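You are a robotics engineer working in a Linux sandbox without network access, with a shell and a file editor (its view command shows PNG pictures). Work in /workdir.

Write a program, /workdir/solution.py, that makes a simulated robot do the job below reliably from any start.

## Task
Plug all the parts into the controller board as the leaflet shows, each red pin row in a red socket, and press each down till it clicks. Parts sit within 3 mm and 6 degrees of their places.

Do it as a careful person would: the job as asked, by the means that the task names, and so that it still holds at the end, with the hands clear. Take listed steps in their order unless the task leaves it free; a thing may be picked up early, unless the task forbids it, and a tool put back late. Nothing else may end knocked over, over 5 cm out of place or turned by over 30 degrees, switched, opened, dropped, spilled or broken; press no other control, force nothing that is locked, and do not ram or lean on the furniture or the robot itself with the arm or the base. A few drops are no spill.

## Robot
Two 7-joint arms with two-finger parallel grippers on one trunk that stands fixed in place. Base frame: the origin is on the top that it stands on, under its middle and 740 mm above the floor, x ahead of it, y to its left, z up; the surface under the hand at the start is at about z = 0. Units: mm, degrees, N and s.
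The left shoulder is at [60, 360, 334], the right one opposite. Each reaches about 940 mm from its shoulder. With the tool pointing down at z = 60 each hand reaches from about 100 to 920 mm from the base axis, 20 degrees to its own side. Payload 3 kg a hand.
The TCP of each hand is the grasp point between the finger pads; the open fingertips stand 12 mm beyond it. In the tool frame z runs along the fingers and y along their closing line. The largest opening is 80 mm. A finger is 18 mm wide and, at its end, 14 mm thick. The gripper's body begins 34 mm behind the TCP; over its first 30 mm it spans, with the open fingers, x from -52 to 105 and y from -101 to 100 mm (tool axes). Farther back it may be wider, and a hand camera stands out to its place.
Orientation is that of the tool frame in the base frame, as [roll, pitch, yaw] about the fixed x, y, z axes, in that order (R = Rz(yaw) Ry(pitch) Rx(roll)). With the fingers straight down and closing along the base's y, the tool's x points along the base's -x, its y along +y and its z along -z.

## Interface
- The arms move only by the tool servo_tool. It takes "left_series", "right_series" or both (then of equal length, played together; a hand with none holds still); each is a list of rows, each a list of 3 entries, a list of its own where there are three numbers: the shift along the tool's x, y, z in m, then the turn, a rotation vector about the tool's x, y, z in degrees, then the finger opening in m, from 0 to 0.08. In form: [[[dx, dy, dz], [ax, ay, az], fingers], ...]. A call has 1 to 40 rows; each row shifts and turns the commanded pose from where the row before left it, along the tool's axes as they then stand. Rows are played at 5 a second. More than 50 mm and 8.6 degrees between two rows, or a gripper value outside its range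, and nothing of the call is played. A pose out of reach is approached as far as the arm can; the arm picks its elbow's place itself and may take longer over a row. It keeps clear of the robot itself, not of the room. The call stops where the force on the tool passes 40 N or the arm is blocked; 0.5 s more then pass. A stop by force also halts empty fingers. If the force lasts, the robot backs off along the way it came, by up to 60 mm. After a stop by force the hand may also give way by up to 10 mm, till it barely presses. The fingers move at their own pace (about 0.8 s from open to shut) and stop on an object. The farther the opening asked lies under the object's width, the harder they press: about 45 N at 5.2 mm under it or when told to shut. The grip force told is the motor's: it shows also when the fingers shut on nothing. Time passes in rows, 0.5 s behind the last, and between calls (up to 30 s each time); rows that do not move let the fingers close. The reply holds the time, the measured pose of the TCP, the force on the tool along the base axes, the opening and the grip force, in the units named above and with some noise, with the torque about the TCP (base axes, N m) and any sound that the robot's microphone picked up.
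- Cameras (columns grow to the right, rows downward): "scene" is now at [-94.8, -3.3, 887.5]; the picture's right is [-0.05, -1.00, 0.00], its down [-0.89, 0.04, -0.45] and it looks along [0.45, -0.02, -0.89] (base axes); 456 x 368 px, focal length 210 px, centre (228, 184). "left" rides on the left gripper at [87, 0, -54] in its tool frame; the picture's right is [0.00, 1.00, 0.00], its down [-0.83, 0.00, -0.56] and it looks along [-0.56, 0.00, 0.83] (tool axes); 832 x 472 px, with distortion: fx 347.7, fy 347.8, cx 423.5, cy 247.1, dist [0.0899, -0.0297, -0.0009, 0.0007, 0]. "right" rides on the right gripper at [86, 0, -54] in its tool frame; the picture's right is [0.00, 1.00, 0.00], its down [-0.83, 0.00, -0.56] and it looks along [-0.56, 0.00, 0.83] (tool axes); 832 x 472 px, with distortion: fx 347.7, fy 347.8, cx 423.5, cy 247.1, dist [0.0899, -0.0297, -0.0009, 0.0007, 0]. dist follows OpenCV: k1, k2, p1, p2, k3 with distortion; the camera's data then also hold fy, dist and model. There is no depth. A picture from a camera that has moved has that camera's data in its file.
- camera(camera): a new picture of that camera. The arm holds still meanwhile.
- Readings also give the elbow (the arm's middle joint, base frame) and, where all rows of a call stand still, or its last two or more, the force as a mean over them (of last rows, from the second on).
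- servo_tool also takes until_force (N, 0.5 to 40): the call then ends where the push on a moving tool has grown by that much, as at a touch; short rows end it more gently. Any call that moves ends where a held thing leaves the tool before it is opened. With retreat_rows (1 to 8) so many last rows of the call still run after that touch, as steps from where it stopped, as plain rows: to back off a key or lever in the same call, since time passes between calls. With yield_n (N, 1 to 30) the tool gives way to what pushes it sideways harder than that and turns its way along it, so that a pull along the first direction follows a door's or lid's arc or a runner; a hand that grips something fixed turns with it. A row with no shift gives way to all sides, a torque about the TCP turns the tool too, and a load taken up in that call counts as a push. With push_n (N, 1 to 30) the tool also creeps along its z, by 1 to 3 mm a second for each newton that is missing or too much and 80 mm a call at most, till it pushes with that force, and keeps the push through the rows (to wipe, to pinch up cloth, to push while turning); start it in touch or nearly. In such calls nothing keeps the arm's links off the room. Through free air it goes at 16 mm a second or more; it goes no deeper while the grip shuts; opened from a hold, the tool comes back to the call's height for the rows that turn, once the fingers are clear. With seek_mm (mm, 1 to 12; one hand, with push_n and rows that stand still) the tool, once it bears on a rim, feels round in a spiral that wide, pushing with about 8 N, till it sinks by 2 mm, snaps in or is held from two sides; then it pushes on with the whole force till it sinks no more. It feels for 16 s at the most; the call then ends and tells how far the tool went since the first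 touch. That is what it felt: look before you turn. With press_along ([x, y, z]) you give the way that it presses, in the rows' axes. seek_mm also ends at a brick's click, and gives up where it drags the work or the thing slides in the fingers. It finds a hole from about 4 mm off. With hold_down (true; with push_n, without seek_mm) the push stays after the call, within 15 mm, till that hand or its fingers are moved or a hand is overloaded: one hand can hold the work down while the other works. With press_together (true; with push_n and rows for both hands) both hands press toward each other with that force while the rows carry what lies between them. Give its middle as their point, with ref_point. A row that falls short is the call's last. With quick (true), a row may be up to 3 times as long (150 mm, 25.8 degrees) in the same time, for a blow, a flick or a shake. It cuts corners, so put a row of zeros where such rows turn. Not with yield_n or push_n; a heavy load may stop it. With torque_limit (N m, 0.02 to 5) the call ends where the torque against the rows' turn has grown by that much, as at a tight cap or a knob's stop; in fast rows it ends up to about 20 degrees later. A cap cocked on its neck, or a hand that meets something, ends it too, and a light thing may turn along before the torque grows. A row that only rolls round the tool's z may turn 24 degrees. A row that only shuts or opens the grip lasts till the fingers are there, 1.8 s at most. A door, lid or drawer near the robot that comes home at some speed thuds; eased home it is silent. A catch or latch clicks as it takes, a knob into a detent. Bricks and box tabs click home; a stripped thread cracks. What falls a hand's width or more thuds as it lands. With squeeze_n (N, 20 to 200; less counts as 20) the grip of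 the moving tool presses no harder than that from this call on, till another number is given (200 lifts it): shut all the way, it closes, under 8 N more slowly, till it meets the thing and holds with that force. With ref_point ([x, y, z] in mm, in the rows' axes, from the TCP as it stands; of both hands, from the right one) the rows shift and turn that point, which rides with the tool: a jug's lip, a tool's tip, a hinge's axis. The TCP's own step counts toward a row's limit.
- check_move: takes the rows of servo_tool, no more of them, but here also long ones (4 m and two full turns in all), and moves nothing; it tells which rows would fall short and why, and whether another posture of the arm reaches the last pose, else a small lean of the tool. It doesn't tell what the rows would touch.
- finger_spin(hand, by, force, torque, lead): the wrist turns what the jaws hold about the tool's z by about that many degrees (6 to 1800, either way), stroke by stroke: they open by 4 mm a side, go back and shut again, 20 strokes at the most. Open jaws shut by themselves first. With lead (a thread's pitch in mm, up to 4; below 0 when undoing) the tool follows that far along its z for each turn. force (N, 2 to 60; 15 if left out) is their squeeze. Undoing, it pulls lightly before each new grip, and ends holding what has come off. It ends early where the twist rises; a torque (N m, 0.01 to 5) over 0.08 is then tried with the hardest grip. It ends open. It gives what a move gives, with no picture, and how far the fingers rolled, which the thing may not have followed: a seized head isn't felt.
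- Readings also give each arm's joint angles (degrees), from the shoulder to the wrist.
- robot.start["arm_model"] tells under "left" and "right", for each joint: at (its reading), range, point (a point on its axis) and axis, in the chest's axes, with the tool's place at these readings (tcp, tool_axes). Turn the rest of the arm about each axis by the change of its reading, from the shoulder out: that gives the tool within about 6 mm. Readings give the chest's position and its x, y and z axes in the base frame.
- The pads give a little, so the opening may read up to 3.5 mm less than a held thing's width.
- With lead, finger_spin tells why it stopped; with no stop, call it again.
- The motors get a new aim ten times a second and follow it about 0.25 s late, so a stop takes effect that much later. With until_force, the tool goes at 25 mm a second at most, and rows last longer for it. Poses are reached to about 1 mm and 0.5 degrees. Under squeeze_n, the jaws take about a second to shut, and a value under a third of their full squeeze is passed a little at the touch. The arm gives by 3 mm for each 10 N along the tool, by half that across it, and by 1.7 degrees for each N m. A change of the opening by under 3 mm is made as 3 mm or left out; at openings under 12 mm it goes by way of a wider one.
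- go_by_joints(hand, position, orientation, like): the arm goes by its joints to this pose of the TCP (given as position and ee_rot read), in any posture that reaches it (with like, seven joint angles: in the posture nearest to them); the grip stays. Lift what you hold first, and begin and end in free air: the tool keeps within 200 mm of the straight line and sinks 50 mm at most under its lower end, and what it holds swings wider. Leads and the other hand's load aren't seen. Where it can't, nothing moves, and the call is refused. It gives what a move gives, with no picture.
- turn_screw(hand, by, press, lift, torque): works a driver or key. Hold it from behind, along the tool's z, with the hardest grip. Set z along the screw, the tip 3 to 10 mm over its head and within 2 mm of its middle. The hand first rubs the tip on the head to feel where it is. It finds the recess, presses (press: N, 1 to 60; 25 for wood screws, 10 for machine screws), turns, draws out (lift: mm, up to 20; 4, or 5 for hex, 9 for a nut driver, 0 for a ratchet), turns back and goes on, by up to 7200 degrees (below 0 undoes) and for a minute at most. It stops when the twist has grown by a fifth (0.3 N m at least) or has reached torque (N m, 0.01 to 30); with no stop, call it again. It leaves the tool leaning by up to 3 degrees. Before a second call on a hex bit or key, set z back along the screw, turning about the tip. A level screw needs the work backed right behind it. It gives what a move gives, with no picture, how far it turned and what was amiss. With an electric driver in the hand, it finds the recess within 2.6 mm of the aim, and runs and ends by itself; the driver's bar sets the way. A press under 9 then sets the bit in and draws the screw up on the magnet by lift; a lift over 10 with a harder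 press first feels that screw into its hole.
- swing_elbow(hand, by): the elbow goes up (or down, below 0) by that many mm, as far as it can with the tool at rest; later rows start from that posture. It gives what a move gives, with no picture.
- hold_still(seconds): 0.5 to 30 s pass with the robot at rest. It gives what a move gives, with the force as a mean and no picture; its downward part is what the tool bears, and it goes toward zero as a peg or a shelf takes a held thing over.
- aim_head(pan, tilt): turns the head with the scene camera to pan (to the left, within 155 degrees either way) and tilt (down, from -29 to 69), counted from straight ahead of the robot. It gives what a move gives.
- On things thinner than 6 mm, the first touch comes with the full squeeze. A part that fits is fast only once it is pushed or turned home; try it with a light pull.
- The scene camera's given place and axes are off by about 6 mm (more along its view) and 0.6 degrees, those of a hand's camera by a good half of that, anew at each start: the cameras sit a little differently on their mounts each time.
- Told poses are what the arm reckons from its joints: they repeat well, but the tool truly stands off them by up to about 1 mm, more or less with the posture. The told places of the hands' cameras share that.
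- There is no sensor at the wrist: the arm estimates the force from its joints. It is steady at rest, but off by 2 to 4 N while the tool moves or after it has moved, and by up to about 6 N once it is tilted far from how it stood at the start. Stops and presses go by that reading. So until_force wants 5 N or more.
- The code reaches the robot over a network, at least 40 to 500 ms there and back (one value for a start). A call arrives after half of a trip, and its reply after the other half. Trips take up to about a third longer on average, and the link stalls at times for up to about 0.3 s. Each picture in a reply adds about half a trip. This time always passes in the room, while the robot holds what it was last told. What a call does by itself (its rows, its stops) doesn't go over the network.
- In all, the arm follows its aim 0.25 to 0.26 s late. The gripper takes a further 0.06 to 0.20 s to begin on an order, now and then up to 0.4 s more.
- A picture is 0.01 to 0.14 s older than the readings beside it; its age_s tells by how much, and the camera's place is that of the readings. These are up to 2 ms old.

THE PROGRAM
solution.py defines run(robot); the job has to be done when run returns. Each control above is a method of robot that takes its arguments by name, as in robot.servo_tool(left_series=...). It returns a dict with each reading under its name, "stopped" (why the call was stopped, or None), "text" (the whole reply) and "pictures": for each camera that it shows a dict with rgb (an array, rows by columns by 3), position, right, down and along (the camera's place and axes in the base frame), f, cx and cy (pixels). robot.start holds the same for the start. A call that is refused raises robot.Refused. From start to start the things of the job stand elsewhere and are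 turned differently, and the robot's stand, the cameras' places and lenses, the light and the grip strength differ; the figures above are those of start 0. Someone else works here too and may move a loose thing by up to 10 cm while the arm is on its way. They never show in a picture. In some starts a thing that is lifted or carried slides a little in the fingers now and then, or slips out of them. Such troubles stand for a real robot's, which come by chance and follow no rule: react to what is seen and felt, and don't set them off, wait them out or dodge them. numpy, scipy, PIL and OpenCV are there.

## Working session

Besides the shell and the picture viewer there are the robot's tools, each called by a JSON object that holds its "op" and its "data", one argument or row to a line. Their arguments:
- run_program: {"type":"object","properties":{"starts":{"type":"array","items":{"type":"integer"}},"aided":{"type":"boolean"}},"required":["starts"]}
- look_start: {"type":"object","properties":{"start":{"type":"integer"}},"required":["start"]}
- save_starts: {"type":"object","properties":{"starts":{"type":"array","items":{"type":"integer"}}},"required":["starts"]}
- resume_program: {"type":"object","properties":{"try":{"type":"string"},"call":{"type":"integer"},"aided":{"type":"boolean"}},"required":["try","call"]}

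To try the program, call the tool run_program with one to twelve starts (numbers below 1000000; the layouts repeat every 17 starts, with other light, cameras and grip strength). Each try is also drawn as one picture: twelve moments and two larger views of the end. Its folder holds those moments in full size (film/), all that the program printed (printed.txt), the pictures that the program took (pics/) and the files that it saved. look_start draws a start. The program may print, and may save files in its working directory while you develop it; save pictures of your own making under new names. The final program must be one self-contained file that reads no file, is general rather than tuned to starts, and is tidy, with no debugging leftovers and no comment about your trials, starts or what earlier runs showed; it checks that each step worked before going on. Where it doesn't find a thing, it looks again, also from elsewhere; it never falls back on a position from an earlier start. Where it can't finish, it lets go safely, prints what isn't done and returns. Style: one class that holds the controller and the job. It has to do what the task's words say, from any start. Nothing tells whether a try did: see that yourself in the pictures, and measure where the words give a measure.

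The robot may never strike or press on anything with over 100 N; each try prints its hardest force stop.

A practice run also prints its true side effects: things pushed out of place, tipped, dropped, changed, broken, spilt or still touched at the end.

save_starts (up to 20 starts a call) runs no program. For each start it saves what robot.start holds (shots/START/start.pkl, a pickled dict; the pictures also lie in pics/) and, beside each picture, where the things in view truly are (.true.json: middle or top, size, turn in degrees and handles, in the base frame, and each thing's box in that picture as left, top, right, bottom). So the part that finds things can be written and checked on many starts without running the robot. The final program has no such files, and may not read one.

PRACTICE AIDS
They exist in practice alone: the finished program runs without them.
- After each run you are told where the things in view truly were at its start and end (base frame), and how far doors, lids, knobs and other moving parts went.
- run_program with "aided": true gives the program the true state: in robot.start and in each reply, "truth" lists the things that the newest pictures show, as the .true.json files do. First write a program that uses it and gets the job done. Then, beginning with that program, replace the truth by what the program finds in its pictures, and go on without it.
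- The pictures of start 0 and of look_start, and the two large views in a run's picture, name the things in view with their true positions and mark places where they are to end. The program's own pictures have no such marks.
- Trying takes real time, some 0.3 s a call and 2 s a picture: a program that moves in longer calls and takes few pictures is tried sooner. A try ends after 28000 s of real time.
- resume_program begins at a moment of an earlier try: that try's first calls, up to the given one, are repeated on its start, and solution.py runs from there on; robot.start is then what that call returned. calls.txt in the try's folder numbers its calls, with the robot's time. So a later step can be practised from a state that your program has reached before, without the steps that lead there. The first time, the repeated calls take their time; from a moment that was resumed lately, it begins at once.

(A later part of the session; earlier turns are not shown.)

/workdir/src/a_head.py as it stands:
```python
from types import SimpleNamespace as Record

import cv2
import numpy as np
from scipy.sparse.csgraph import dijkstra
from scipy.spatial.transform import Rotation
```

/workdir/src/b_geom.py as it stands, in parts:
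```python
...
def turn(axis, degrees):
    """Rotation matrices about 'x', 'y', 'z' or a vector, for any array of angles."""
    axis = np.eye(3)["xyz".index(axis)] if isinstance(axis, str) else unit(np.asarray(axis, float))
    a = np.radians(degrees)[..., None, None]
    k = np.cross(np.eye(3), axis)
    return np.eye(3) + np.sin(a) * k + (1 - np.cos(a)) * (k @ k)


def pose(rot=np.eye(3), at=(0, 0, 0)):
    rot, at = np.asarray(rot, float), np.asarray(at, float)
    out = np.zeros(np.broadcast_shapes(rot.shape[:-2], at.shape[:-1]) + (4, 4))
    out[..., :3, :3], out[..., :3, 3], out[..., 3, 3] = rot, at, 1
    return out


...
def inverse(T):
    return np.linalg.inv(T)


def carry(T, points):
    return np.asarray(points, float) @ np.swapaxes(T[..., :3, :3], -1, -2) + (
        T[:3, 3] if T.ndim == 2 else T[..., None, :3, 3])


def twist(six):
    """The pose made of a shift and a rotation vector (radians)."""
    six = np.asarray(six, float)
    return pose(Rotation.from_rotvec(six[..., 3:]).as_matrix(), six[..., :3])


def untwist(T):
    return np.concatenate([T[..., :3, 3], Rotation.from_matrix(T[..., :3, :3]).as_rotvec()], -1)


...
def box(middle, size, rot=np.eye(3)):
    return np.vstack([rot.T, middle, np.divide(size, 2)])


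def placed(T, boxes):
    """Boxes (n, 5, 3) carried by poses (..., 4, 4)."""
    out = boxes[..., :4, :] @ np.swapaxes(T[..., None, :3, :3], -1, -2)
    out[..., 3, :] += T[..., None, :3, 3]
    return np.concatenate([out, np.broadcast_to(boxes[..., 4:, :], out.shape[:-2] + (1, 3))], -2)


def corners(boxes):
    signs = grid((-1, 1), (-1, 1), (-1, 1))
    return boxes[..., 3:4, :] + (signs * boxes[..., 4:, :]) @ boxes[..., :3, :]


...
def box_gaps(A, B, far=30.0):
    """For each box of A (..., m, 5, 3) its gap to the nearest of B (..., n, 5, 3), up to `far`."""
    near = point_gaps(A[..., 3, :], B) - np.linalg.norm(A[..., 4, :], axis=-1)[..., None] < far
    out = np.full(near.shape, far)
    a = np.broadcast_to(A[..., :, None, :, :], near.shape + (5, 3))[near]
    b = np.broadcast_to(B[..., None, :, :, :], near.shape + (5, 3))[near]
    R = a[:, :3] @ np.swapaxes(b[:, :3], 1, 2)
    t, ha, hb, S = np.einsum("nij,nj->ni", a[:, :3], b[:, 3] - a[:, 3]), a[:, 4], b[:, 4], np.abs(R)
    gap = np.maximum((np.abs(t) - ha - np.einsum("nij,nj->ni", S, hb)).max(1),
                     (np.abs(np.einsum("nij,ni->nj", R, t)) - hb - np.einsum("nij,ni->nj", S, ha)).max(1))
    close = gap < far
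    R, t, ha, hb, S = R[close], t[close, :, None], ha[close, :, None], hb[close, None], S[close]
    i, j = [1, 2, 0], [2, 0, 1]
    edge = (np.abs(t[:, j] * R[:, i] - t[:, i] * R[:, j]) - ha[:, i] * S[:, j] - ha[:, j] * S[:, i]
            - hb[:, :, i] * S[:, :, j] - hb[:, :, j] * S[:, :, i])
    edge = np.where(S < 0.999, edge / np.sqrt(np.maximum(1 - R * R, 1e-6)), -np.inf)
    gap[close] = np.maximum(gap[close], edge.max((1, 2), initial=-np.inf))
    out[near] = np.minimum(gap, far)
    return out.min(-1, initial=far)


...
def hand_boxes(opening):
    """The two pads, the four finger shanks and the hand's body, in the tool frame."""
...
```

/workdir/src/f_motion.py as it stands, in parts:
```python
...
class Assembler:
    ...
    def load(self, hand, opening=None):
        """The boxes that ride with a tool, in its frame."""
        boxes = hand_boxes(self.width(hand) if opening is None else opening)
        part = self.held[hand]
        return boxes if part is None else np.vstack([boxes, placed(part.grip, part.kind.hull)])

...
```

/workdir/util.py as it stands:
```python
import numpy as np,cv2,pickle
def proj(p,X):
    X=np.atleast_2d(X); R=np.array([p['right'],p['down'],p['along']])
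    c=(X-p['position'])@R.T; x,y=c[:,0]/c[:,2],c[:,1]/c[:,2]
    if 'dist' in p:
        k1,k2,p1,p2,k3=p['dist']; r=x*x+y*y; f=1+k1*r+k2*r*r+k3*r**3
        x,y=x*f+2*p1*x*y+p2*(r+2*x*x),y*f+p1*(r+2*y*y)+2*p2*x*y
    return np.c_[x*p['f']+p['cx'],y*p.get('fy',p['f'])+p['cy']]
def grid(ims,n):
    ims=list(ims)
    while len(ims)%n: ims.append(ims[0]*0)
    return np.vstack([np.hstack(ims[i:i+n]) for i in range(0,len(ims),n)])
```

{"op": "run_program", "data": {
  "starts": [0,1,4,8,9,12,13,14],
  "aided": true
}}

```text
start 0: the program ran to its end; ended at 81 s after 59 calls; force stops 0; side effects: none; picture: runs/008_start0/film.png
truly, at the start (base frame, mm): stepper driver middle [492.0, 163.0, 7.0], turned 45.0 degrees; processor module middle [303.0, 268.0, 20.0], turned -90.0 degrees; display module middle [247.0, 262.0, 22.0], turned -90.0 degrees; heater relay middle [478.0, -93.0, 13.0], turned -171.0 degrees; long terminal plug middle [198.0, -121.0, 13.0], turned -6.0 degrees; controller leaflet middle [612.0, 46.0, 133.0], turned -89.0 degrees; yellow duster middle [513.0, -432.0, 23.0], its own corners [[556.0, -410.0, 1.0], [473.0, -333.0, 1.0], [529.0, -382.0, 31.0], [515.0, -518.0, 1.0]], 21% lying open
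truly, at the end (base frame, mm): stepper driver middle [492.0, 163.0, 7.0], turned 45.0 degrees; stepper driver middle [434.0, 61.0, 17.0], turned -82.0 degrees; processor module middle [303.0, 268.0, 20.0], turned -90.0 degrees; card reader middle [467.0, -239.0, 11.0], turned 115.0 degrees; display module middle [247.0, 262.0, 22.0], turned -90.0 degrees; heater relay middle [478.0, -93.0, 13.0], turned -171.0 degrees; red fuse middle [425.0, -102.0, 12.0], turned -87.0 degrees; blue fuse middle [395.0, -95.0, 12.0], turned 157.0 degrees; long terminal plug middle [198.0, -121.0, 13.0], turned -6.0 degrees; short terminal plug middle [365.0, -353.0, 7.0], turned 165.0 degrees; yellow duster middle [513.0, -432.0, 23.0], its own corners [[556.0, -410.0, 1.0], [473.0, -333.0, 1.0], [529.0, -382.0, 31.0], [515.0, -518.0, 1.0]], 21% lying open
other posture [ 24.   2.  -3. 134.  10.  72.  15.] [ 10.7   1.6  10.2 133.9   9.9  72.1  15.4]
12 parts 25.9
no view left [492.0, 163.0, 7.0] 0 75 inf
no way left [  12.  -15.   -6.  163.   81.  -12. -110.] [  32.   16.    6.  159.  142.  -24. -185.] None
other posture [-27.   1.  37. 164.   0.  15. -60.] [-32.4   1.3  42.5 163.6  -1.   15.2 -59. ]
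other posture [ 32.  -1.  24. 165.  17.  31. -65.] [ 56.6  -0.5  -0.3 164.9  17.1  31.  -64.7]
22 81.2 125.04238533973694

start 1: the program ran to its end; ended at 71 s after 65 calls; force stops 0; side effects: none; picture: runs/008_start1/film.png
truly, at the start (base frame, mm): stepper driver middle [474.0, 311.0, 7.0], turned -151.0 degrees; processor module middle [303.0, 268.0, 20.0], turned -90.0 degrees; card reader middle [475.0, -230.0, 11.0], turned 95.0 degrees; display module middle [247.0, 262.0, 22.0], turned -90.0 degrees; heater relay middle [415.0, -150.0, 28.0], turned -90.0 degrees; red fuse middle [484.0, -90.0, 2.0], turned 44.0 degrees; controller leaflet middle [614.0, 42.0, 133.0], turned -91.0 degrees; controller board middle [333.0, 40.0, 27.0], turned -90.0 degrees; controller kit board middle [333.0, 40.0, 10.0], turned -90.0 degrees; yellow duster middle [513.0, -432.0, 23.0], its own corners [[556.0, -410.0, 1.0], [474.0, -333.0, 1.0], [529.0, -382.0, 31.0], [515.0, -518.0, 1.0]], 21% lying open
truly, at the end (base frame, mm): stepper driver middle [474.0, 311.0, 7.0], turned -151.0 degrees; stepper driver middle [411.0, 240.0, 24.0], turned -90.0 degrees; stepper driver middle [414.0, 181.0, 17.0], turned -20.0 degrees; processor module middle [303.0, 268.0, 20.0], turned -90.0 degrees; card reader middle [475.0, -230.0, 11.0], turned 95.0 degrees; display module middle [247.0, 262.0, 22.0], turned -90.0 degrees; heater relay middle [415.0, -150.0, 28.0], turned -90.0 degrees; red fuse middle [484.0, -90.0, 2.0], turned 44.0 degrees; blue fuse middle [412.0, -98.0, 12.0], turned 78.0 degrees; long terminal plug middle [299.0, -153.0, 22.0], turned -90.0 degrees; short terminal plug middle [327.0, -306.0, 7.0], turned -34.0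 degrees; menu knob middle [245.0, -152.0, 27.0], turned -90.0 degrees; yellow duster middle [513.0, -432.0, 23.0], its own corners [[556.0, -410.0, 1.0], [474.0, -333.0, 1.0], [529.0, -382.0, 31.0], [515.0, -518.0, 1.0]], 21% lying open
other posture [ 51.   4.   7. 143. -37.  31. -80.] [ 40.5   3.6  17.7 143.3 -38.2  31.4 -79.3]
12 parts 25.1
other posture [ 39.  -0. -29. 167. -12.  43. -10.] [ 31.7  -0.5 -21.9 167.5 -11.8  42.5 -10.1]
no view right [484.0, -90.0, 2.0] 0 75 inf
other posture [ 75.   2. -13. 165.   2.  42.   0.] [ 59.6   1.9   1.8 165.4   1.   42.    0.4]
no way right [ 59. -28.   3. 162.   2.  75.  -0.] [   2.   11.   75.  166.  136.  -15. -190.] None
other posture [ 15.   4.  24. 157.   4.  37. -70.] [ 24.8   3.4  13.9 156.4   5.5  36.9 -71.2]
26 71.3 117.34748411178589

start 4: the program ran to its end; ended at 75 s after 63 calls; force stops 0; side effects: none; picture: runs/008_start4/film.png
truly, at the start (base frame, mm): stepper driver middle [460.0, 462.0, 9.0], turned 89.0 degrees; stepper driver middle [449.0, 295.0, 17.0], turned 89.0 degrees; stepper driver middle [467.0, 403.0, 11.0], turned 0.0 degrees; stepper driver middle [512.0, 153.0, 7.0], turned 13.0 degrees; processor module middle [303.0, 368.0, 20.0], turned -90.0 degrees; display module middle [247.0, 362.0, 22.0], turned -90.0 degrees; heater relay middle [415.0, -50.0, 28.0], turned -90.0 degrees; controller leaflet middle [622.0, 160.0, 133.0], turned -89.0 degrees; controller board middle [333.0, 140.0, 27.0], turned -90.0 degrees; controller kit board middle [333.0, 140.0, 10.0], turned -90.0 degrees; yellow duster middle [513.0, -332.0, 23.0], its own corners [[556.0, -310.0, 1.0], [473.0, -233.0, 1.0], [529.0, -282.0, 31.0], [515.0, -418.0, 1.0]], 21% lying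 open
truly, at the end (base frame, mm): stepper driver middle [512.0, 153.0, 7.0], turned 13.0 degrees; processor module middle [303.0, 368.0, 20.0], turned -90.0 degrees; card reader middle [399.0, -168.0, 11.0], turned -127.0 degrees; display module middle [247.0, 362.0, 22.0], turned -90.0 degrees; heater relay middle [415.0, -50.0, 28.0], turned -90.0 degrees; red fuse middle [355.0, -38.0, 22.0], turned -90.0 degrees; blue fuse middle [355.0, -82.0, 22.0], turned -90.0 degrees; long terminal plug middle [299.0, -53.0, 22.0], turned -90.0 degrees; short terminal plug middle [351.0, -230.0, 7.0], turned 106.0 degrees; menu knob middle [245.0, -52.0, 27.0], turned -90.0 degrees; yellow duster middle [513.0, -332.0, 23.0], its own corners [[556.0, -310.0, 1.0], [473.0, -233.0, 1.0], [529.0, -282.0, 31.0], [515.0, -418.0, 1.0]], 21% lying open
other posture [ 57.  -2.  -4. 138.  -4.  73.  -5.] [ 38.9  -2.3  14.  138.4  -3.6  72.8  -5.4]
11 parts 26.1
no view left [512.0, 153.0, 7.0] 0 75 inf
other posture [ 11.  -1. -10. 164.  -7.  39. -25.] [ 18.   -1.2 -17.1 164.1  -7.   39.3 -24.9]
no way left [ 31.  -4. -24. 168. -14.  45. -10.] [  76.   10.  -90.  166. -143.  -18.    0.] None
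other posture [  55.   11.   28.  161.  142.  -20. -190.] [  50.    11.6   34.1  161.1  139.1  -20.5 -186.4]
24 75.4 118.93360996246338

start 8: the program ran to its end; ended at 94 s after 61 calls; force stops 0; side effects: none; picture: runs/008_start8/film.png
truly, at the start (base frame, mm): stepper driver middle [452.0, 6.0, 17.0], turned 43.0 degrees; processor module middle [286.0, 190.0, 21.0], turned 180.0 degrees; display module middle [207.0, 160.0, 16.0], turned 123.0 degrees; heater relay middle [415.0, -200.0, 28.0], turned -90.0 degrees; long terminal plug middle [299.0, -203.0, 22.0], turned -90.0 degrees; controller leaflet middle [614.0, 3.0, 133.0], turned -91.0 degrees; controller board middle [333.0, -10.0, 27.0], turned -90.0 degrees; controller kit board middle [333.0, -10.0, 10.0], turned -90.0 degrees; yellow duster middle [513.0, -482.0, 23.0], its own corners [[556.0, -460.0, 1.0], [473.0, -383.0, 1.0], [529.0, -432.0, 31.0], [515.0, -568.0, 1.0]], 21% lying open
truly, at the end (base frame, mm): stepper driver middle [452.0, 6.0, 17.0], turned 43.0 degrees; stepper driver middle [353.0, 190.0, 24.0], turned -90.0 degrees; processor module middle [286.0, 190.0, 21.0], turned 180.0 degrees; card reader middle [415.0, -265.0, 19.0], turned 0.0 degrees; display module middle [207.0, 160.0, 16.0], turned 123.0 degrees; heater relay middle [415.0, -200.0, 28.0], turned -90.0 degrees; red fuse middle [449.0, -150.0, 12.0], turned -88.0 degrees; blue fuse middle [340.0, -152.0, 12.0], turned -112.0 degrees; long terminal plug middle [299.0, -203.0, 22.0], turned -90.0 degrees; short terminal plug middle [299.0, -268.0, 22.0], turned -90.0 degrees; menu knob middle [245.0, -202.0, 27.0], turned -90.0 degrees; yellow duster middle [513.0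, -482.0, 23.0], its own corners [[556.0, -460.0, 1.0], [473.0, -383.0, 1.0], [529.0, -432.0, 31.0], [515.0, -568.0, 1.0]], 21% lying open
other posture [ 64.  -3. -15. 152.  -0.  30. -40.] [ 53.8  -2.9  -4.  152.    0.5  30.2 -40.8]
other posture [ 42.   2.  16. 144. -33.  38. -65.] [ 56.5   2.2   1.6 143.6 -32.4  38.3 -65.5]
13 parts 31.8
other posture [ 22.   7.   3. 151.  12.  40.  15.] [ 17.1   6.8   8.2 151.3  11.3  40.1  15.5]
other posture [ 37.   6.  17. 157.  -6.  47.   0.] [ 31.8   6.1  22.7 156.7  -6.7  47.    0.9]
no way left [  55.  -26.   -8.  149.   96.  -20. -105.] [  66.   17.    9.  163.  143.  -24. -155.] None
other posture [   3.   15.   61.  155.  141.  -21. -190.] [   0.4   16.7   65.1  156.1  136.7  -21.8 -184.6]
no way right [-55.  65.  95. 164. -57.  88.  43.] [-55.  65.  80. 168. -71.  83.  45.] None
22 93.9 133.9723448753357

start 9: the program ran to its end; ended at 89 s after 57 calls; force stops 0; side effects: none; picture: runs/008_start9/film.png
truly, at the start (base frame, mm): stepper driver middle [388.0, 476.0, 7.0], turned 54.0 degrees; stepper driver middle [439.0, 261.0, 17.0], turned 170.0 degrees; stepper driver middle [353.0, 340.0, 24.0], turned -90.0 degrees; processor module middle [303.0, 368.0, 20.0], turned -90.0 degrees; display module middle [247.0, 362.0, 22.0], turned -90.0 degrees; heater relay middle [415.0, -50.0, 28.0], turned -90.0 degrees; red fuse middle [429.0, 156.0, 12.0], turned 35.0 degrees; blue fuse middle [480.0, 0.0, 2.0], turned 29.0 degrees; controller leaflet middle [632.0, 134.0, 133.0], turned -89.0 degrees; controller board middle [333.0, 140.0, 27.0], turned -90.0 degrees; controller kit board middle [333.0, 140.0, 10.0], turned -90.0 degrees
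truly, at the end (base frame, mm): stepper driver middle [439.0, 261.0, 17.0], turned 170.0 degrees; card reader middle [415.0, -115.0, 19.0], turned 0.0 degrees; display module middle [247.0, 362.0, 22.0], turned -90.0 degrees; heater relay middle [415.0, -50.0, 28.0], turned -90.0 degrees; red fuse middle [429.0, 156.0, 12.0], turned 35.0 degrees; blue fuse middle [480.0, 0.0, 2.0], turned 29.0 degrees; short terminal plug middle [375.0, -180.0, 7.0], turned -135.0 degrees; menu knob middle [245.0, -52.0, 27.0], turned -90.0 degrees; yellow duster middle [513.0, -332.0, 23.0], its own corners [[556.0, -310.0, 1.0], [474.0, -233.0, 1.0], [529.0, -282.0, 31.0], [515.0, -418.0, 1.0]], 21% lying open
other posture [ 60.  -2.  -7. 138.  -4.  73.  -5.] [ 42.1  -2.3  10.5 138.3  -3.3  72.9  -5.8]
12 parts 32.4
no way left [  -1.  -30.  -18.  152.   92.  -21. -128.] [ -10.   15.   12.  162.  141.  -24. -180.] None
23 88.4 126.9692792892456

start 12: the program ran to its end; ended at 80 s after 52 calls; force stops 0; side effects: none; picture: runs/008_start12/film.png
truly, at the start (base frame, mm): stepper driver middle [453.0, 368.0, 9.0], turned 59.0 degrees; stepper driver middle [411.0, 240.0, 24.0], turned -90.0 degrees; stepper driver middle [468.0, 205.0, 11.0], turned -173.0 degrees; display module middle [247.0, 262.0, 22.0], turned -90.0 degrees; heater relay middle [415.0, -150.0, 28.0], turned -90.0 degrees; red fuse middle [448.0, -89.0, 12.0], turned -105.0 degrees; controller leaflet middle [618.0, 50.0, 133.0], turned -91.0 degrees; controller board middle [333.0, 40.0, 27.0], turned -90.0 degrees; controller kit board middle [333.0, 40.0, 10.0], turned -90.0 degrees
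truly, at the end (base frame, mm): stepper driver middle [411.0, 240.0, 24.0], turned -90.0 degrees; stepper driver middle [468.0, 205.0, 11.0], turned -173.0 degrees; card reader middle [415.0, -215.0, 19.0], turned 0.0 degrees; display module middle [247.0, 262.0, 22.0], turned -90.0 degrees; heater relay middle [415.0, -150.0, 28.0], turned -90.0 degrees; red fuse middle [448.0, -89.0, 12.0], turned -105.0 degrees; blue fuse middle [355.0, -182.0, 22.0], turned -90.0 degrees; long terminal plug middle [299.0, -153.0, 22.0], turned -90.0 degrees; short terminal plug middle [299.0, -218.0, 22.0], turned -90.0 degrees; menu knob middle [245.0, -152.0, 27.0], turned -90.0 degrees; yellow duster middle [513.0, -432.0, 23.0], its own corners [[556.0, -410.0, 1.0], [473.0, -333.0, 1.0], [529.0, -382.0, 31.0], [515.0, -518.0, 1.0]], 21% lying open
13 parts 33.7
no view left [155.0, 282.0, 9.0] -60 75 inf
no way left [  6.  -5.  70. 119.  72. -12. -86.] [  -9.   23.   57.  161.  145.  -28. -180.] None
other posture [ 40.   7.  -2. 154. -14.  48. -10.] [ 34.    6.2   4.  153.8 -15.   48.   -9.5]
no way right [ 64. -28.  -4. 162.  -1.  74.   2.] [   1.   12.   75.  166.  134.  -15. -190.] None
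other posture [ 25.   2.   7. 159. -13.  27. -25.] [ 14.3   2.5  17.9 159.1 -14.5  26.7 -24.5]
19 79.5 110.17453193664551

start 13: the program ran to its end; ended at 66 s after 47 calls; force stops 0; side effects: none; picture: runs/008_start13/film.png
truly, at the start (base frame, mm): stepper driver middle [476.0, 190.0, 11.0], turned 179.0 degrees; stepper driver middle [419.0, 352.0, 12.0], turned 88.0 degrees; processor module middle [303.0, 268.0, 20.0], turned -90.0 degrees; card reader middle [415.0, -215.0, 19.0], turned 0.0 degrees; display module middle [211.0, 213.0, 17.0], turned -56.0 degrees; heater relay middle [415.0, -150.0, 28.0], turned -90.0 degrees; red fuse middle [454.0, -119.0, 12.0], turned -1.0 degrees; controller leaflet middle [626.0, 21.0, 133.0], turned -88.0 degrees; controller board middle [333.0, 40.0, 27.0], turned -90.0 degrees; controller kit board middle [333.0, 40.0, 10.0], turned -90.0 degrees; yellow duster middle [513.0, -432.0, 23.0], its own corners [[556.0, -410.0, 1.0], [473.0, -333.0, 1.0], [529.0, -382.0, 31.0], [515.0, -518.0, 1.0]], 21% lying open
truly, at the end (base frame, mm): stepper driver middle [476.0, 190.0, 11.0], turned 179.0 degrees; stepper driver middle [353.0, 240.0, 24.0], turned -90.0 degrees; processor module middle [303.0, 268.0, 20.0], turned -90.0 degrees; card reader middle [415.0, -215.0, 19.0], turned 0.0 degrees; display module middle [211.0, 213.0, 17.0], turned -56.0 degrees; heater relay middle [415.0, -150.0, 28.0], turned -90.0 degrees; red fuse middle [454.0, -119.0, 12.0], turned -1.0 degrees; blue fuse middle [355.0, -182.0, 22.0], turned -90.0 degrees; long terminal plug middle [299.0, -153.0, 22.0], turned -90.0 degrees; short terminal plug middle [360.0, -300.0, 7.0], turned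 88.0 degrees; menu knob middle [245.0, -152.0, 27.0], turned -90.0 degrees; yellow duster middle [513.0, -432.0, 23.0], its own corners [[556.0, -410.0, 1.0], [473.0, -333.0, 1.0], [529.0, -382.0, 31.0], [515.0, -518.0, 1.0]], 21% lying open
other posture [ 13.   2.   7. 134.  10.  72.  15.] [  2.4   1.9  18.  133.6   9.8  72.5  15.1]
11 parts 24.5
other posture [ 31.   1.   8. 163.   9.  45.   0.] [ 37.2   1.    1.5 163.6   9.2  45.1  -0.2]
18 65.9 98.44302821159363

start 14: the program ran to its end; ended at 85 s after 50 calls; force stops 0; side effects: none; picture: runs/008_start14/film.png
truly, at the start (base frame, mm): card reader middle [473.0, -473.0, 6.0], turned 97.0 degrees; heater relay middle [451.0, -299.0, 23.0], turned 13.0 degrees; red fuse middle [457.0, -181.0, 12.0], turned 67.0 degrees; blue fuse middle [386.0, -302.0, 12.0], turned -154.0 degrees; short terminal plug middle [381.0, -479.0, 7.0], turned 120.0 degrees; controller leaflet middle [621.0, -176.0, 133.0], turned -89.0 degrees; yellow duster middle [513.0, -632.0, 23.0], its own corners [[556.0, -610.0, 1.0], [474.0, -533.0, 1.0], [529.0, -582.0, 31.0], [515.0, -718.0, 1.0]], 21% lying open
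truly, at the end (base frame, mm): stepper driver middle [446.0, -17.0, 17.0], turned 83.0 degrees; stepper driver middle [448.0, 144.0, 17.0], turned -156.0 degrees; stepper driver middle [353.0, 40.0, 24.0], turned -90.0 degrees; processor module middle [303.0, 68.0, 20.0], turned -90.0 degrees; card reader middle [473.0, -473.0, 6.0], turned 97.0 degrees; display module middle [247.0, 62.0, 22.0], turned -90.0 degrees; heater relay middle [451.0, -299.0, 23.0], turned 13.0 degrees; red fuse middle [457.0, -181.0, 12.0], turned 67.0 degrees; blue fuse middle [386.0, -302.0, 12.0], turned -154.0 degrees; long terminal plug middle [299.0, -353.0, 22.0], turned -90.0 degrees; short terminal plug middle [381.0, -479.0, 7.0], turned 120.0 degrees; menu knob middle [245.0, -352.0, 27.0], turned -90.0 degrees; yellow duster middle [513.0, -632.0, 23.0], its own corners [[556.0, -610.0, 1.0], [474.0, -533.0, 1.0], [529.0, -582.0, 31.0], [515.0, -718.0, 1.0]], 21% lying open
10 parts 35.0
20 84.5 129.97073912620544
```

```bash
cd /workdir
python3 -c "
from util import *
out=[]
for s in (0,1,4,8,9,12,13,14):
    L=pickle.load(open(f'runs/008_start{s}/log.pkl','rb'))['log']
    for h in ('left','right'):
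        l=[l for l in L if l['hand']==h and l['kind']=='survey'][0]
        out.append(cv2.resize(l['pic']['rgb'][::-1,::-1,::-1],None,fx=.56,fy=.56,interpolation=cv2.INTER_AREA))
cv2.imwrite('pics/m1.png',grid(out,4))
"
```

```text
(no output)
```

View /workdir/pics/m1.png

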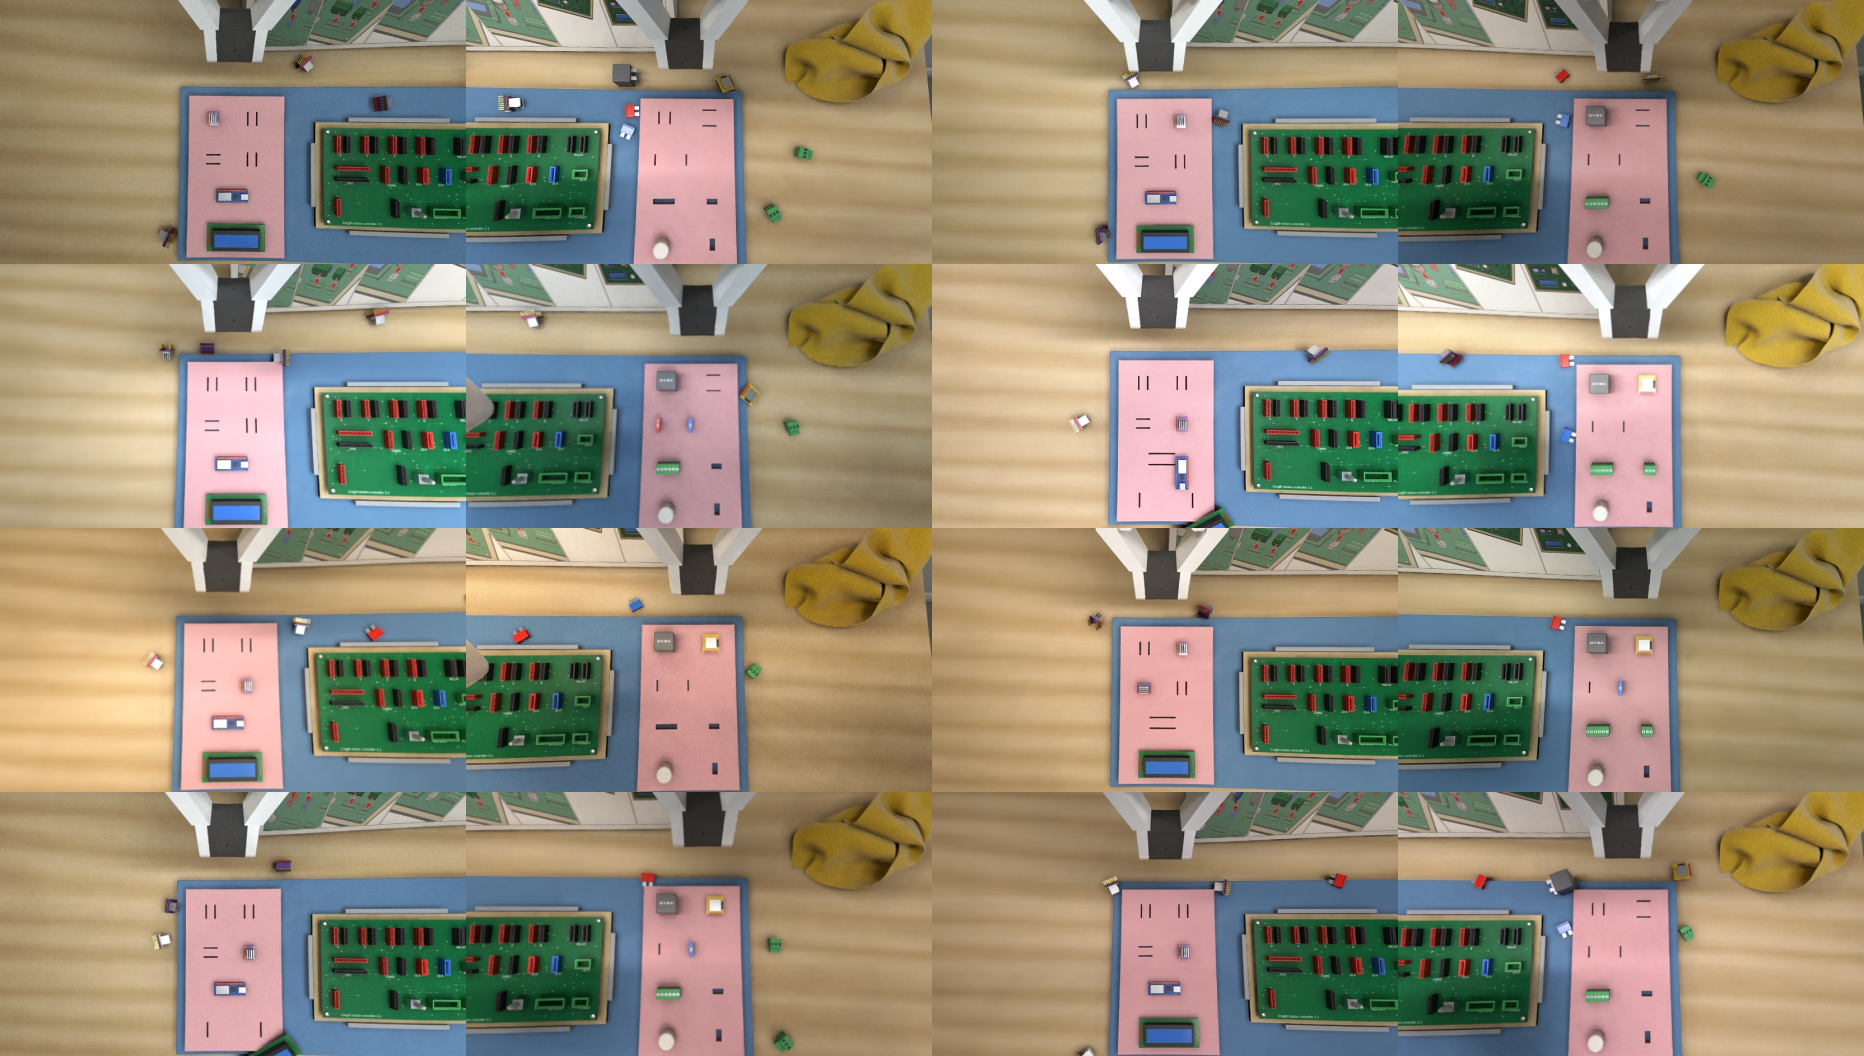

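```bash
cd /workdir; cat >> util.py <<'EOF'
exec(open('src/a_head.py').read()+open('src/b_geom.py').read())
def load(s,run='008'): return pickle.load(open(f'runs/{run}_start{s}/log.pkl','rb'))
def rect(p,M,z,x0,x1,y0,y1,res=6,lines=10):
    u=np.arange(x0,x1,1/res); v=np.arange(y1,y0,-1/res); U,V=np.meshgrid(u,v)
    uv=proj(p,carry(M,np.stack([U,V,U*0+z],-1).reshape(-1,3))).reshape(U.shape+(2,)).astype(np.float32)
    im=cv2.remap(p['rgb'],uv[...,0],uv[...,1],cv2.INTER_CUBIC)[...,::-1].copy()
    im=(255*(im/255.)**.65).astype(np.uint8)
    if lines:
        for g in range(-400,401,lines):
            x=int((g-x0)*res); y=int((y1-g)*res)
            cv2.line(im,(x,0),(x,8),(0,255,255),1); cv2.line(im,(0,y),(8,y),(0,255,255),1)
            cv2.putText(im,str(g),(x-8,20),0,.35,(0,255,255)); cv2.putText(im,str(g),(10,y+3),0,.35,(0,255,255))
            for k in range(-400,401,lines): cv2.circle(im,(x,int((y1-k)*res)),1,(255,255,255),-1)
    return im
EOF
python3 -c "
from util import *
L=pickle.load(open('runs/004_start0/log.pkl','rb'))
M=pose(turn('z',-90),(333,40,0))
p=L[8]['pictures']['left']; print(p['position'])
cv2.imwrite('pics/m1.png',rect(p,M,30,-128,128,-90,90,6))
"
```

```text
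[332.1  39.6 189.2]
```

View /workdir/pics/m1.png

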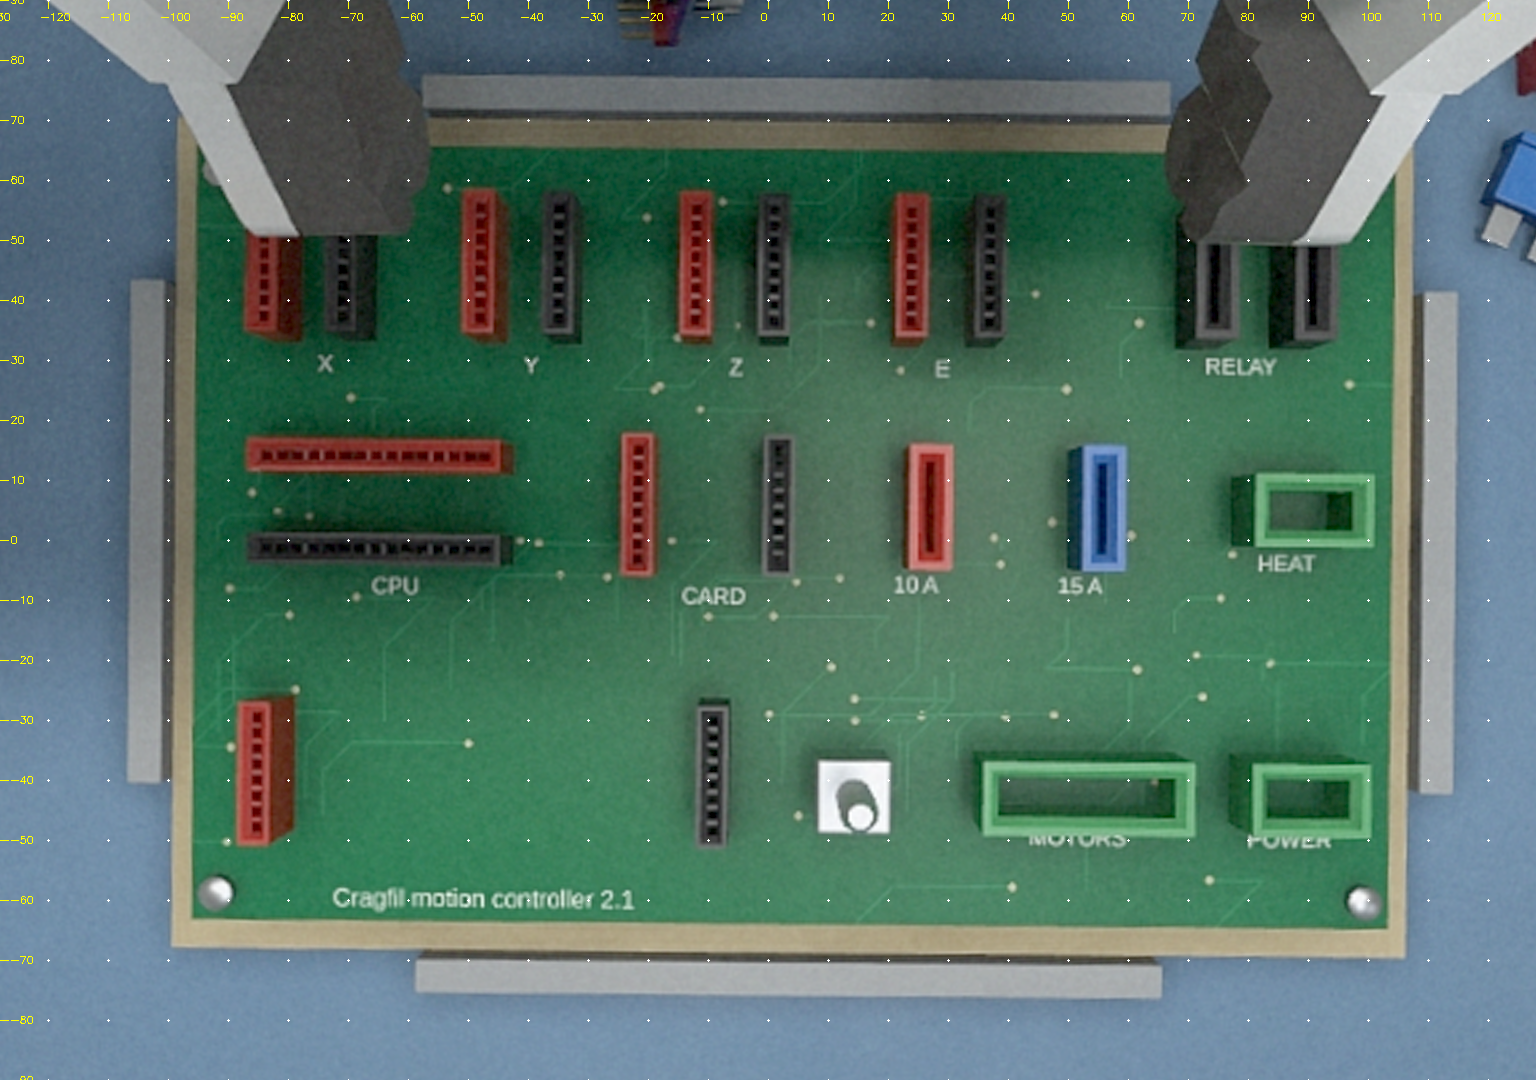

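```bash
cd /workdir; cat > src/d_vision.py <<'EOF'
# ---------------------------------------------------------------------------------------------
# Seeing: a shape is drawn as a camera would see it and moved until drawing and picture agree
# ---------------------------------------------------------------------------------------------
def told_pose(picture):
    u, _, v = np.linalg.svd(np.array([picture["right"], picture["down"], picture["along"]]).T)
    return pose(u @ v, picture["position"])


def read_lens(picture):
    """A camera's matrix, its distortion and the ray of each of its pixels."""
    height, width = picture["rgb"].shape[:2]
    K = np.array([[picture["f"], 0, picture["cx"]], [0, picture.get("fy", picture["f"]), picture["cy"]], [0, 0, 1]])
    dist = np.array(picture.get("dist", np.zeros(5)), float)
    flat = cv2.undistortPointsIter(grid(range(height), range(width))[:, None, ::-1].copy(), K, dist, None, None,
                                   (cv2.TERM_CRITERIA_COUNT, 20, 0)).reshape(height, width, 2)
    return Record(K=K, dist=dist, size=np.array([width, height]),
                  rays=np.dstack([flat, np.ones((height, width))]).astype(np.float32))


def project(view, points):
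    """Pixels (..., 2) of points in the base frame."""
    local = (points - view.pose[:3, 3].astype(points.dtype)) @ view.pose[:3, :3].astype(points.dtype)
    depth = np.maximum(local[..., 2], 1)
    x, y = local[..., 0] / depth, local[..., 1] / depth
    (k1, k2, p1, p2, k3), K = view.lens.dist.tolist(), view.lens.K.tolist()
    r = np.minimum(x * x + y * y, 2.2)
    radial = 1 + r * (k1 + r * (k2 + r * k3))
    return np.stack([(x * radial + 2 * p1 * x * y + p2 * (r + 2 * x * x)) * K[0][0] + K[0][2],
                     (y * radial + p1 * (r + 2 * y * y) + 2 * p2 * x * y) * K[1][1] + K[1][2]], -1)


def blur(image, sigma):
    return cv2.GaussianBlur(image, (0, 0), sigma, borderType=cv2.BORDER_REPLICATE) if sigma else image


def spread(image, weight, sigma):
    """The image's local mean over the weighted pixels."""
    return (blur(image * weight[..., None], sigma) + 1e-4 * image) / (blur(weight, sigma) + 1e-4)[..., None]


def cut(view, points, border, fine=2):
    """The piece of a picture around some points, with `fine` x `fine` rays to the pixel."""
    pixels = project(view, points.reshape(-1, 3))
    low = np.maximum(pixels.min(0) - border, 0).astype(int)
    high = np.minimum(pixels.max(0) + border + 1, view.lens.size).astype(int)
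    if (high - low < 8).any():
        return None
    j, i = np.meshgrid(*(np.arange(n * fine, dtype=np.float32) for n in high - low))
    slant = lambda k: ((k % fine + 0.5) / fine - 0.5) / fine
    u, v = (j + 0.5) / fine - 0.5 + slant(i), (i + 0.5) / fine - 0.5 - slant(j)
    rays = cv2.remap(view.lens.rays, u + int(low[0]), v + int(low[1]), cv2.INTER_LINEAR,
                     borderMode=cv2.BORDER_REPLICATE)
    window = np.s_[low[1]:high[1], low[0]:high[0]]
    patch = Record(view=view, low=low, fine=fine, window=window, image=view.image[window], rays=rays)
    patch.hidden = draw(patch, view.blockers)[0]
    return patch


def draw(patch, boxes):
    """The depth along each ray and the face that it meets: 3 x the box's index + the axis, or -1."""
    view, shape = patch.view, patch.rays.shape[:2]
    depth, face = np.full(shape, np.inf, np.float32), np.full(shape, -1, np.int32)
    points = corners(boxes)
    ahead = (points - view.pose[:3, 3]) @ view.pose[:3, 2]
    pixels = (project(view, points) - patch.low + 0.5) * patch.fine
    pad = 2 + 0.03 * np.ptp(pixels, axis=1).max(-1, keepdims=True) + 1e4 * (ahead.min(1, keepdims=True) < 5)
    low, high = (np.clip(p, 0, shape[::-1]).astype(int) for p in (pixels.min(1) - pad, pixels.max(1) + pad))
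    axes = (boxes[:, :3] @ view.pose[:3, :3]).astype(np.float32)
    eye = np.einsum("nij,nj->ni", boxes[:, :3], view.pose[:3, 3] - boxes[:, 3]).astype(np.float32)
    half = boxes[:, 4].astype(np.float32)
    for k in np.nonzero((high > low).all(1) & (ahead.max(1) > 5))[0]:
        window = np.s_[low[k, 1]:high[k, 1], low[k, 0]:high[k, 0]]
        rays = patch.rays[window]
        slope = 1 / (axes[k] @ rays.reshape(-1, 3).T + np.float32(1e-9)).reshape((3,) + rays.shape[:2])
        middle, reach = -eye[k, :, None, None] * slope, half[k, :, None, None] * np.abs(slope)
        enter = middle - reach
        t = enter.max(0)
        hit = (t < (middle + reach).min(0)) & (t < depth[window]) & (t > 5)
        np.copyto(depth[window], t, where=hit)
        np.copyto(face[window], 3 * k + (enter[1] == t) + 2 * ((enter[2] == t) & (enter[1] != t)), where=hit)
    return depth, face


def paint(patch, shape, T):
    """Draw a shape with each kind of face in the colour that the picture shows there."""
    size, fine = patch.image.shape[1::-1], patch.fine
    shrink = lambda a: cv2.resize(a.astype(np.float32), size, interpolation=cv2.INTER_AREA)
    grow = lambda a: cv2.resize(a, None, fx=fine, fy=fine, interpolation=cv2.INTER_NEAREST)
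    depth, face = draw(patch, placed(T, shape.boxes))
    covered = (patch.hidden < depth) & (face >= 0)
    label = np.where((face >= 0) & ~covered, shape.group[face // 3] * 3 + face % 3 + 1, 0)
    cover = shrink(label > 0)
    behind = spread(patch.image, (blur(cover, 1.0) < 0.1).astype(np.float32), 2.0)
    count, flat = np.maximum(np.bincount(label.ravel()), 1), label.ravel()
    colours, drawn = np.zeros((len(count), 3), np.float32), 0
    for _ in range(3):
        miss = grow(patch.image - drawn).reshape(-1, 3)
        colours += np.stack([np.bincount(flat, c) for c in miss.T], -1) / count[:, None]
        colours[0] = 0
        drawn = blur(shrink(colours.take(label, 0)) + behind * (1 - cover)[..., None], patch.view.softness)
    front = shrink(cv2.erode(np.where(label > 0, depth, 1e4), np.ones((4 * fine + 1,) * 2, np.uint8)))
    near = patch.hidden.reshape(size[1], fine, size[0], fine).min((1, 3)) < front
    usable = (front < 2e3) & (blur(near.astype(np.float32) * (front < 2e3), 1.0) < 0.05)
    return Record(drawn=drawn, front=front, usable=usable, cover=cover, label=label, face=face, colours=colours)


def pull(patch, shape, T, smear):
    """The normal equations for a small move of the shape in its own frame, and what is left to explain."""
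    view, art = patch.view, paint(patch, shape, T)
    drawn, use = blur(art.drawn, smear), art.usable
    miss = blur(patch.image, smear) - drawn
    miss -= spread(miss, use.astype(np.float32), 3 + 2 * smear)
    slope = np.stack(np.gradient(drawn, axis=(1, 0)), -1)[use]
    rays, front = view.lens.rays[patch.window][use], art.front[use][:, None]
    to_camera = inverse(view.pose) @ T
    points = carry(inverse(to_camera), rays * front)
    flow = np.stack([to_camera[k, :3] - rays[:, k:k + 1] * to_camera[2, :3] for k in (0, 1)], 1)
    flow *= view.lens.K[0, 0] / front[..., None]
    J = slope @ np.concatenate([flow, np.cross(points[:, None], flow)], -1)
    miss = miss[use]
    tolerance = 0.02 + 0.6 * np.linalg.norm(slope, axis=(1, 2))
    weight = 1 / (tolerance ** 2 + (miss ** 2).sum(1))
    weighted = (J * weight[:, None, None]).reshape(-1, 6)
    return weighted.T @ J.reshape(-1, 6), -weighted.T @ miss.ravel(), art


def align(views, shape, T, smears=(2, 2, 1, 1, 0.5, 0.5, 0, 0), firmness=(0.3,) * 3 + (30,) * 3):
    """Refine a shape's pose against pictures; firmness ties it to where it was."""
    patches = [cut(view, corners(placed(T, shape.boxes)), 6 + 3 * max(smears)) for view in views]
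    patches, start, tie, H = [p for p in patches if p], T, np.diag(firmness), np.zeros((6, 6))
    for smear in smears:
        H, g = tie.copy(), -tie @ untwist(inverse(start) @ T)
        for patch in patches:
            h, pulled, _ = pull(patch, shape, T, smear)
            H, g = H + h, g + pulled
        step = 1.3 * np.linalg.solve(H, g)
        T = T @ twist(step / max(1, np.linalg.norm(step[:3]) / 2.5, np.linalg.norm(step[3:]) / 0.15))
    return T, H


EOF
cat > shapes0.py <<'EOF'
def shape_of(*pieces):
    boxes,mat,group=[],[],[]
    for g,(m,size,xs,ys,z0,z1) in enumerate(pieces):
        for x,y in grid(np.atleast_1d(xs),np.atleast_1d(ys)):
            if np.isscalar(size):
                new=[box((x,y,(z0+z1)/2),(size*np.cos(np.pi/16),size*np.sin(np.pi/16),z1-z0),turn('z',a)) for a in np.arange(0,180,22.5)]
            else: new=[box((x,y,(z0+z1)/2),(*size,z1-z0))]
            boxes+=new; mat+=[m]*len(new); group+=[g]*len(new)
    return Record(boxes=np.array(boxes),mat=mat,group=np.array(group))
def row(n,pitch=2.54): return (np.arange(n)-(n-1)/2)*pitch
BP=dict(zc=16,zp=20,px=208,py=136,zs=30,zr=31,zf=31,zt=30,sw=5.6,sl=23.3,cl=41,rw=6.8,rl=22,fw=7,fl=21,tw=12.2,tl=19.6,tl2=35,
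 d0=-79.5,d1=-44,d2=-8.5,d3=27,dy=45,dr=6.35,rx=78.5,ry=45,rr=8,cx=-68,cy=5.3,cr=7.62,kx=-13,ky=5.3,kr=11.43,f0=23,f1=52,fy=5,hx=86.5,hy=5,
 sx=-50,sy=-39,sr=37,ex=11,ey=-42.5,ew=12,ez=28,sd=6,sz=43,mx=49.5,my=-42.5,wx=86.5,wy=-42.5,wall=2.2,hw=1.6)
def board(P):
    p=Record(**P); L=[('tan',(220,148),0,0,10,p.zc),('pcb',(p.px,p.py),0,0,p.zp-1.6,p.zp)]
    def strip(m,x,y,w,l,z,n=0):
        L.append((m,(w,l),x,y,p.zp,z))
        if n and w<l: L.append(('black',(p.hw,p.hw),x,y+row(n),z-1,z+.02))
        elif n: L.append(('black',(p.hw,p.hw),x+row(n),y,z-1,z+.02))
        else: L.append(('black',(1.8,l-4),x,y,z-1,z+.02))
    for x,y,r in [(d,p.dy,p.dr) for d in (p.d0,p.d1,p.d2,p.d3)]+[(p.kx,p.ky,p.kr),(p.sx,p.sy,p.sr)]:
        strip('red',x-r,y,p.sw,p.sl,p.zs,8); strip('black',x+r,y,p.sw,p.sl,p.zs,8)
    strip('red',p.cx,p.cy+p.cr,p.cl,p.sw,p.zs,15); strip('black',p.cx,p.cy-p.cr,p.cl,p.sw,p.zs,15)
    for s in (-1,1): strip('black',p.rx+s*p.rr,p.ry,p.rw,p.rl,p.zr)
    strip('red',p.f0,p.fy,p.fw,p.fl,p.zf); strip('blue',p.f1,p.fy,p.fw,p.fl,p.zf)
    for x,y,l in ((p.hx,p.hy,p.tl),(p.wx,p.wy,p.tl),(p.mx,p.my,p.tl2)):
        L.append(('green',(l,p.wall),x,y+row(2,p.tw-p.wall),p.zp,p.zt)); L.append(('green',(p.wall,p.tw-.02),x+row(2,l-p.wall+.02),y,p.zp,p.zt))
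    L.append(('metal',(p.ew,p.ew),p.ex,p.ey,p.zp,p.ez)); L.append(('metal',p.sd,p.ex,p.ey,p.ez,p.sz))
    return shape_of(*L)
EOF
cat >> util.py <<'EOF'
exec(open('src/d_vision.py').read()); exec(open('shapes0.py').read())
_lens={}
def mkview(l,err=None):
    p=l['pic']; key=(p['f'],p['cx'],p['cy'])
    if key not in _lens: _lens[key]=read_lens(p)
    B=placed(l['tool'],hand_boxes(l['width'])[:6]); B[:,4]+=1.5
    return Record(lens=_lens[key],pose=told_pose(p)@(np.eye(4) if err is None else err),image=p['rgb'].astype(np.float32)/255,blockers=B,softness=0.8,hand=l['hand'],tool=l['tool'])
def show(v,shape,T,zoom=3,side=True,size=None):
    p=cut(v,corners(placed(T,shape.boxes)),10)
    if p is None: return np.zeros((size,size*(1+side),3),np.uint8)
    a=paint(p,shape,T)
    ims=[p.image,a.drawn*(0.6+0.4*a.usable[...,None])]
    if size:
        n=max(p.image.shape[:2]); zoom=size/n
        ims=[cv2.copyMakeBorder(i.astype(np.float32),0,n-i.shape[0],0,n-i.shape[1],0) for i in ims]
    ims=[cv2.resize(i.astype(np.float32),None,fx=zoom,fy=zoom,interpolation=cv2.INTER_CUBIC) if not size else cv2.resize(i,(size,size),interpolation=cv2.INTER_CUBIC) for i in ims]
    if not side:
        q=cut(v,corners(placed(T,shape.boxes)),10,fine=int(np.ceil(zoom))); d,f=draw(q,placed(T,shape.boxes))
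        lab=np.where((f>=0)&(d<q.hidden),shape.group[f//3]*3+f%3+1,0).astype(np.float32)
        lab=cv2.resize(lab,None,fx=zoom/q.fine,fy=zoom/q.fine,interpolation=cv2.INTER_NEAREST)
        e=(np.diff(lab,axis=0)[:,1:]!=0)|(np.diff(lab,axis=1)[1:]!=0); e=e[:ims[0].shape[0],:ims[0].shape[1]]
        w=ims[0][:e.shape[0],:e.shape[1]]; w[e]=w[e]*.5+np.array([0,.5,.5]); ims=ims[:1]
    return (np.clip(np.hstack(ims),0,1)**.75*255).astype(np.uint8)[::-1,::-1,::-1].copy()
EOF
cat > t1.py <<'EOF'
from util import *
import time
D=load(12); M=D['mat']; S=board(BP); out=[]
for l in D['log']:
    if l['kind']!='board': continue
    v=mkview(l); t=time.time()
    T,H=align([v],S,M,(4,4,3,3,2,2,1,1,.5,0,0))
    print(l['hand'],np.round(untwist(inverse(M)@T)*[1,1,1,57,57,57],2),round(time.time()-t,1))
    out.append(show(v,S,T,side=False,size=900))
cv2.imwrite('pics/m1.png',np.hstack([out[0][300:],out[4][300:]]))
EOF
python3 t1.py
```

```text
left [ 0.19  0.65 -5.48 -0.38 -0.7  -0.5 ] 1.3
left [ 1.81  0.11 -5.4   0.14  0.51 -0.21] 0.9
left [-1.58  0.18 -6.01  0.55 -0.96  0.19] 1.0
right [-0.47 -0.16 -0.85 -0.46 -0.31 -0.3 ] 0.8
right [-0.92  2.71 -1.1   0.33 -0.49 -0.03] 0.9
right [-3.07  2.65 -0.95  0.3  -1.62 -0.07] 1.0
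```

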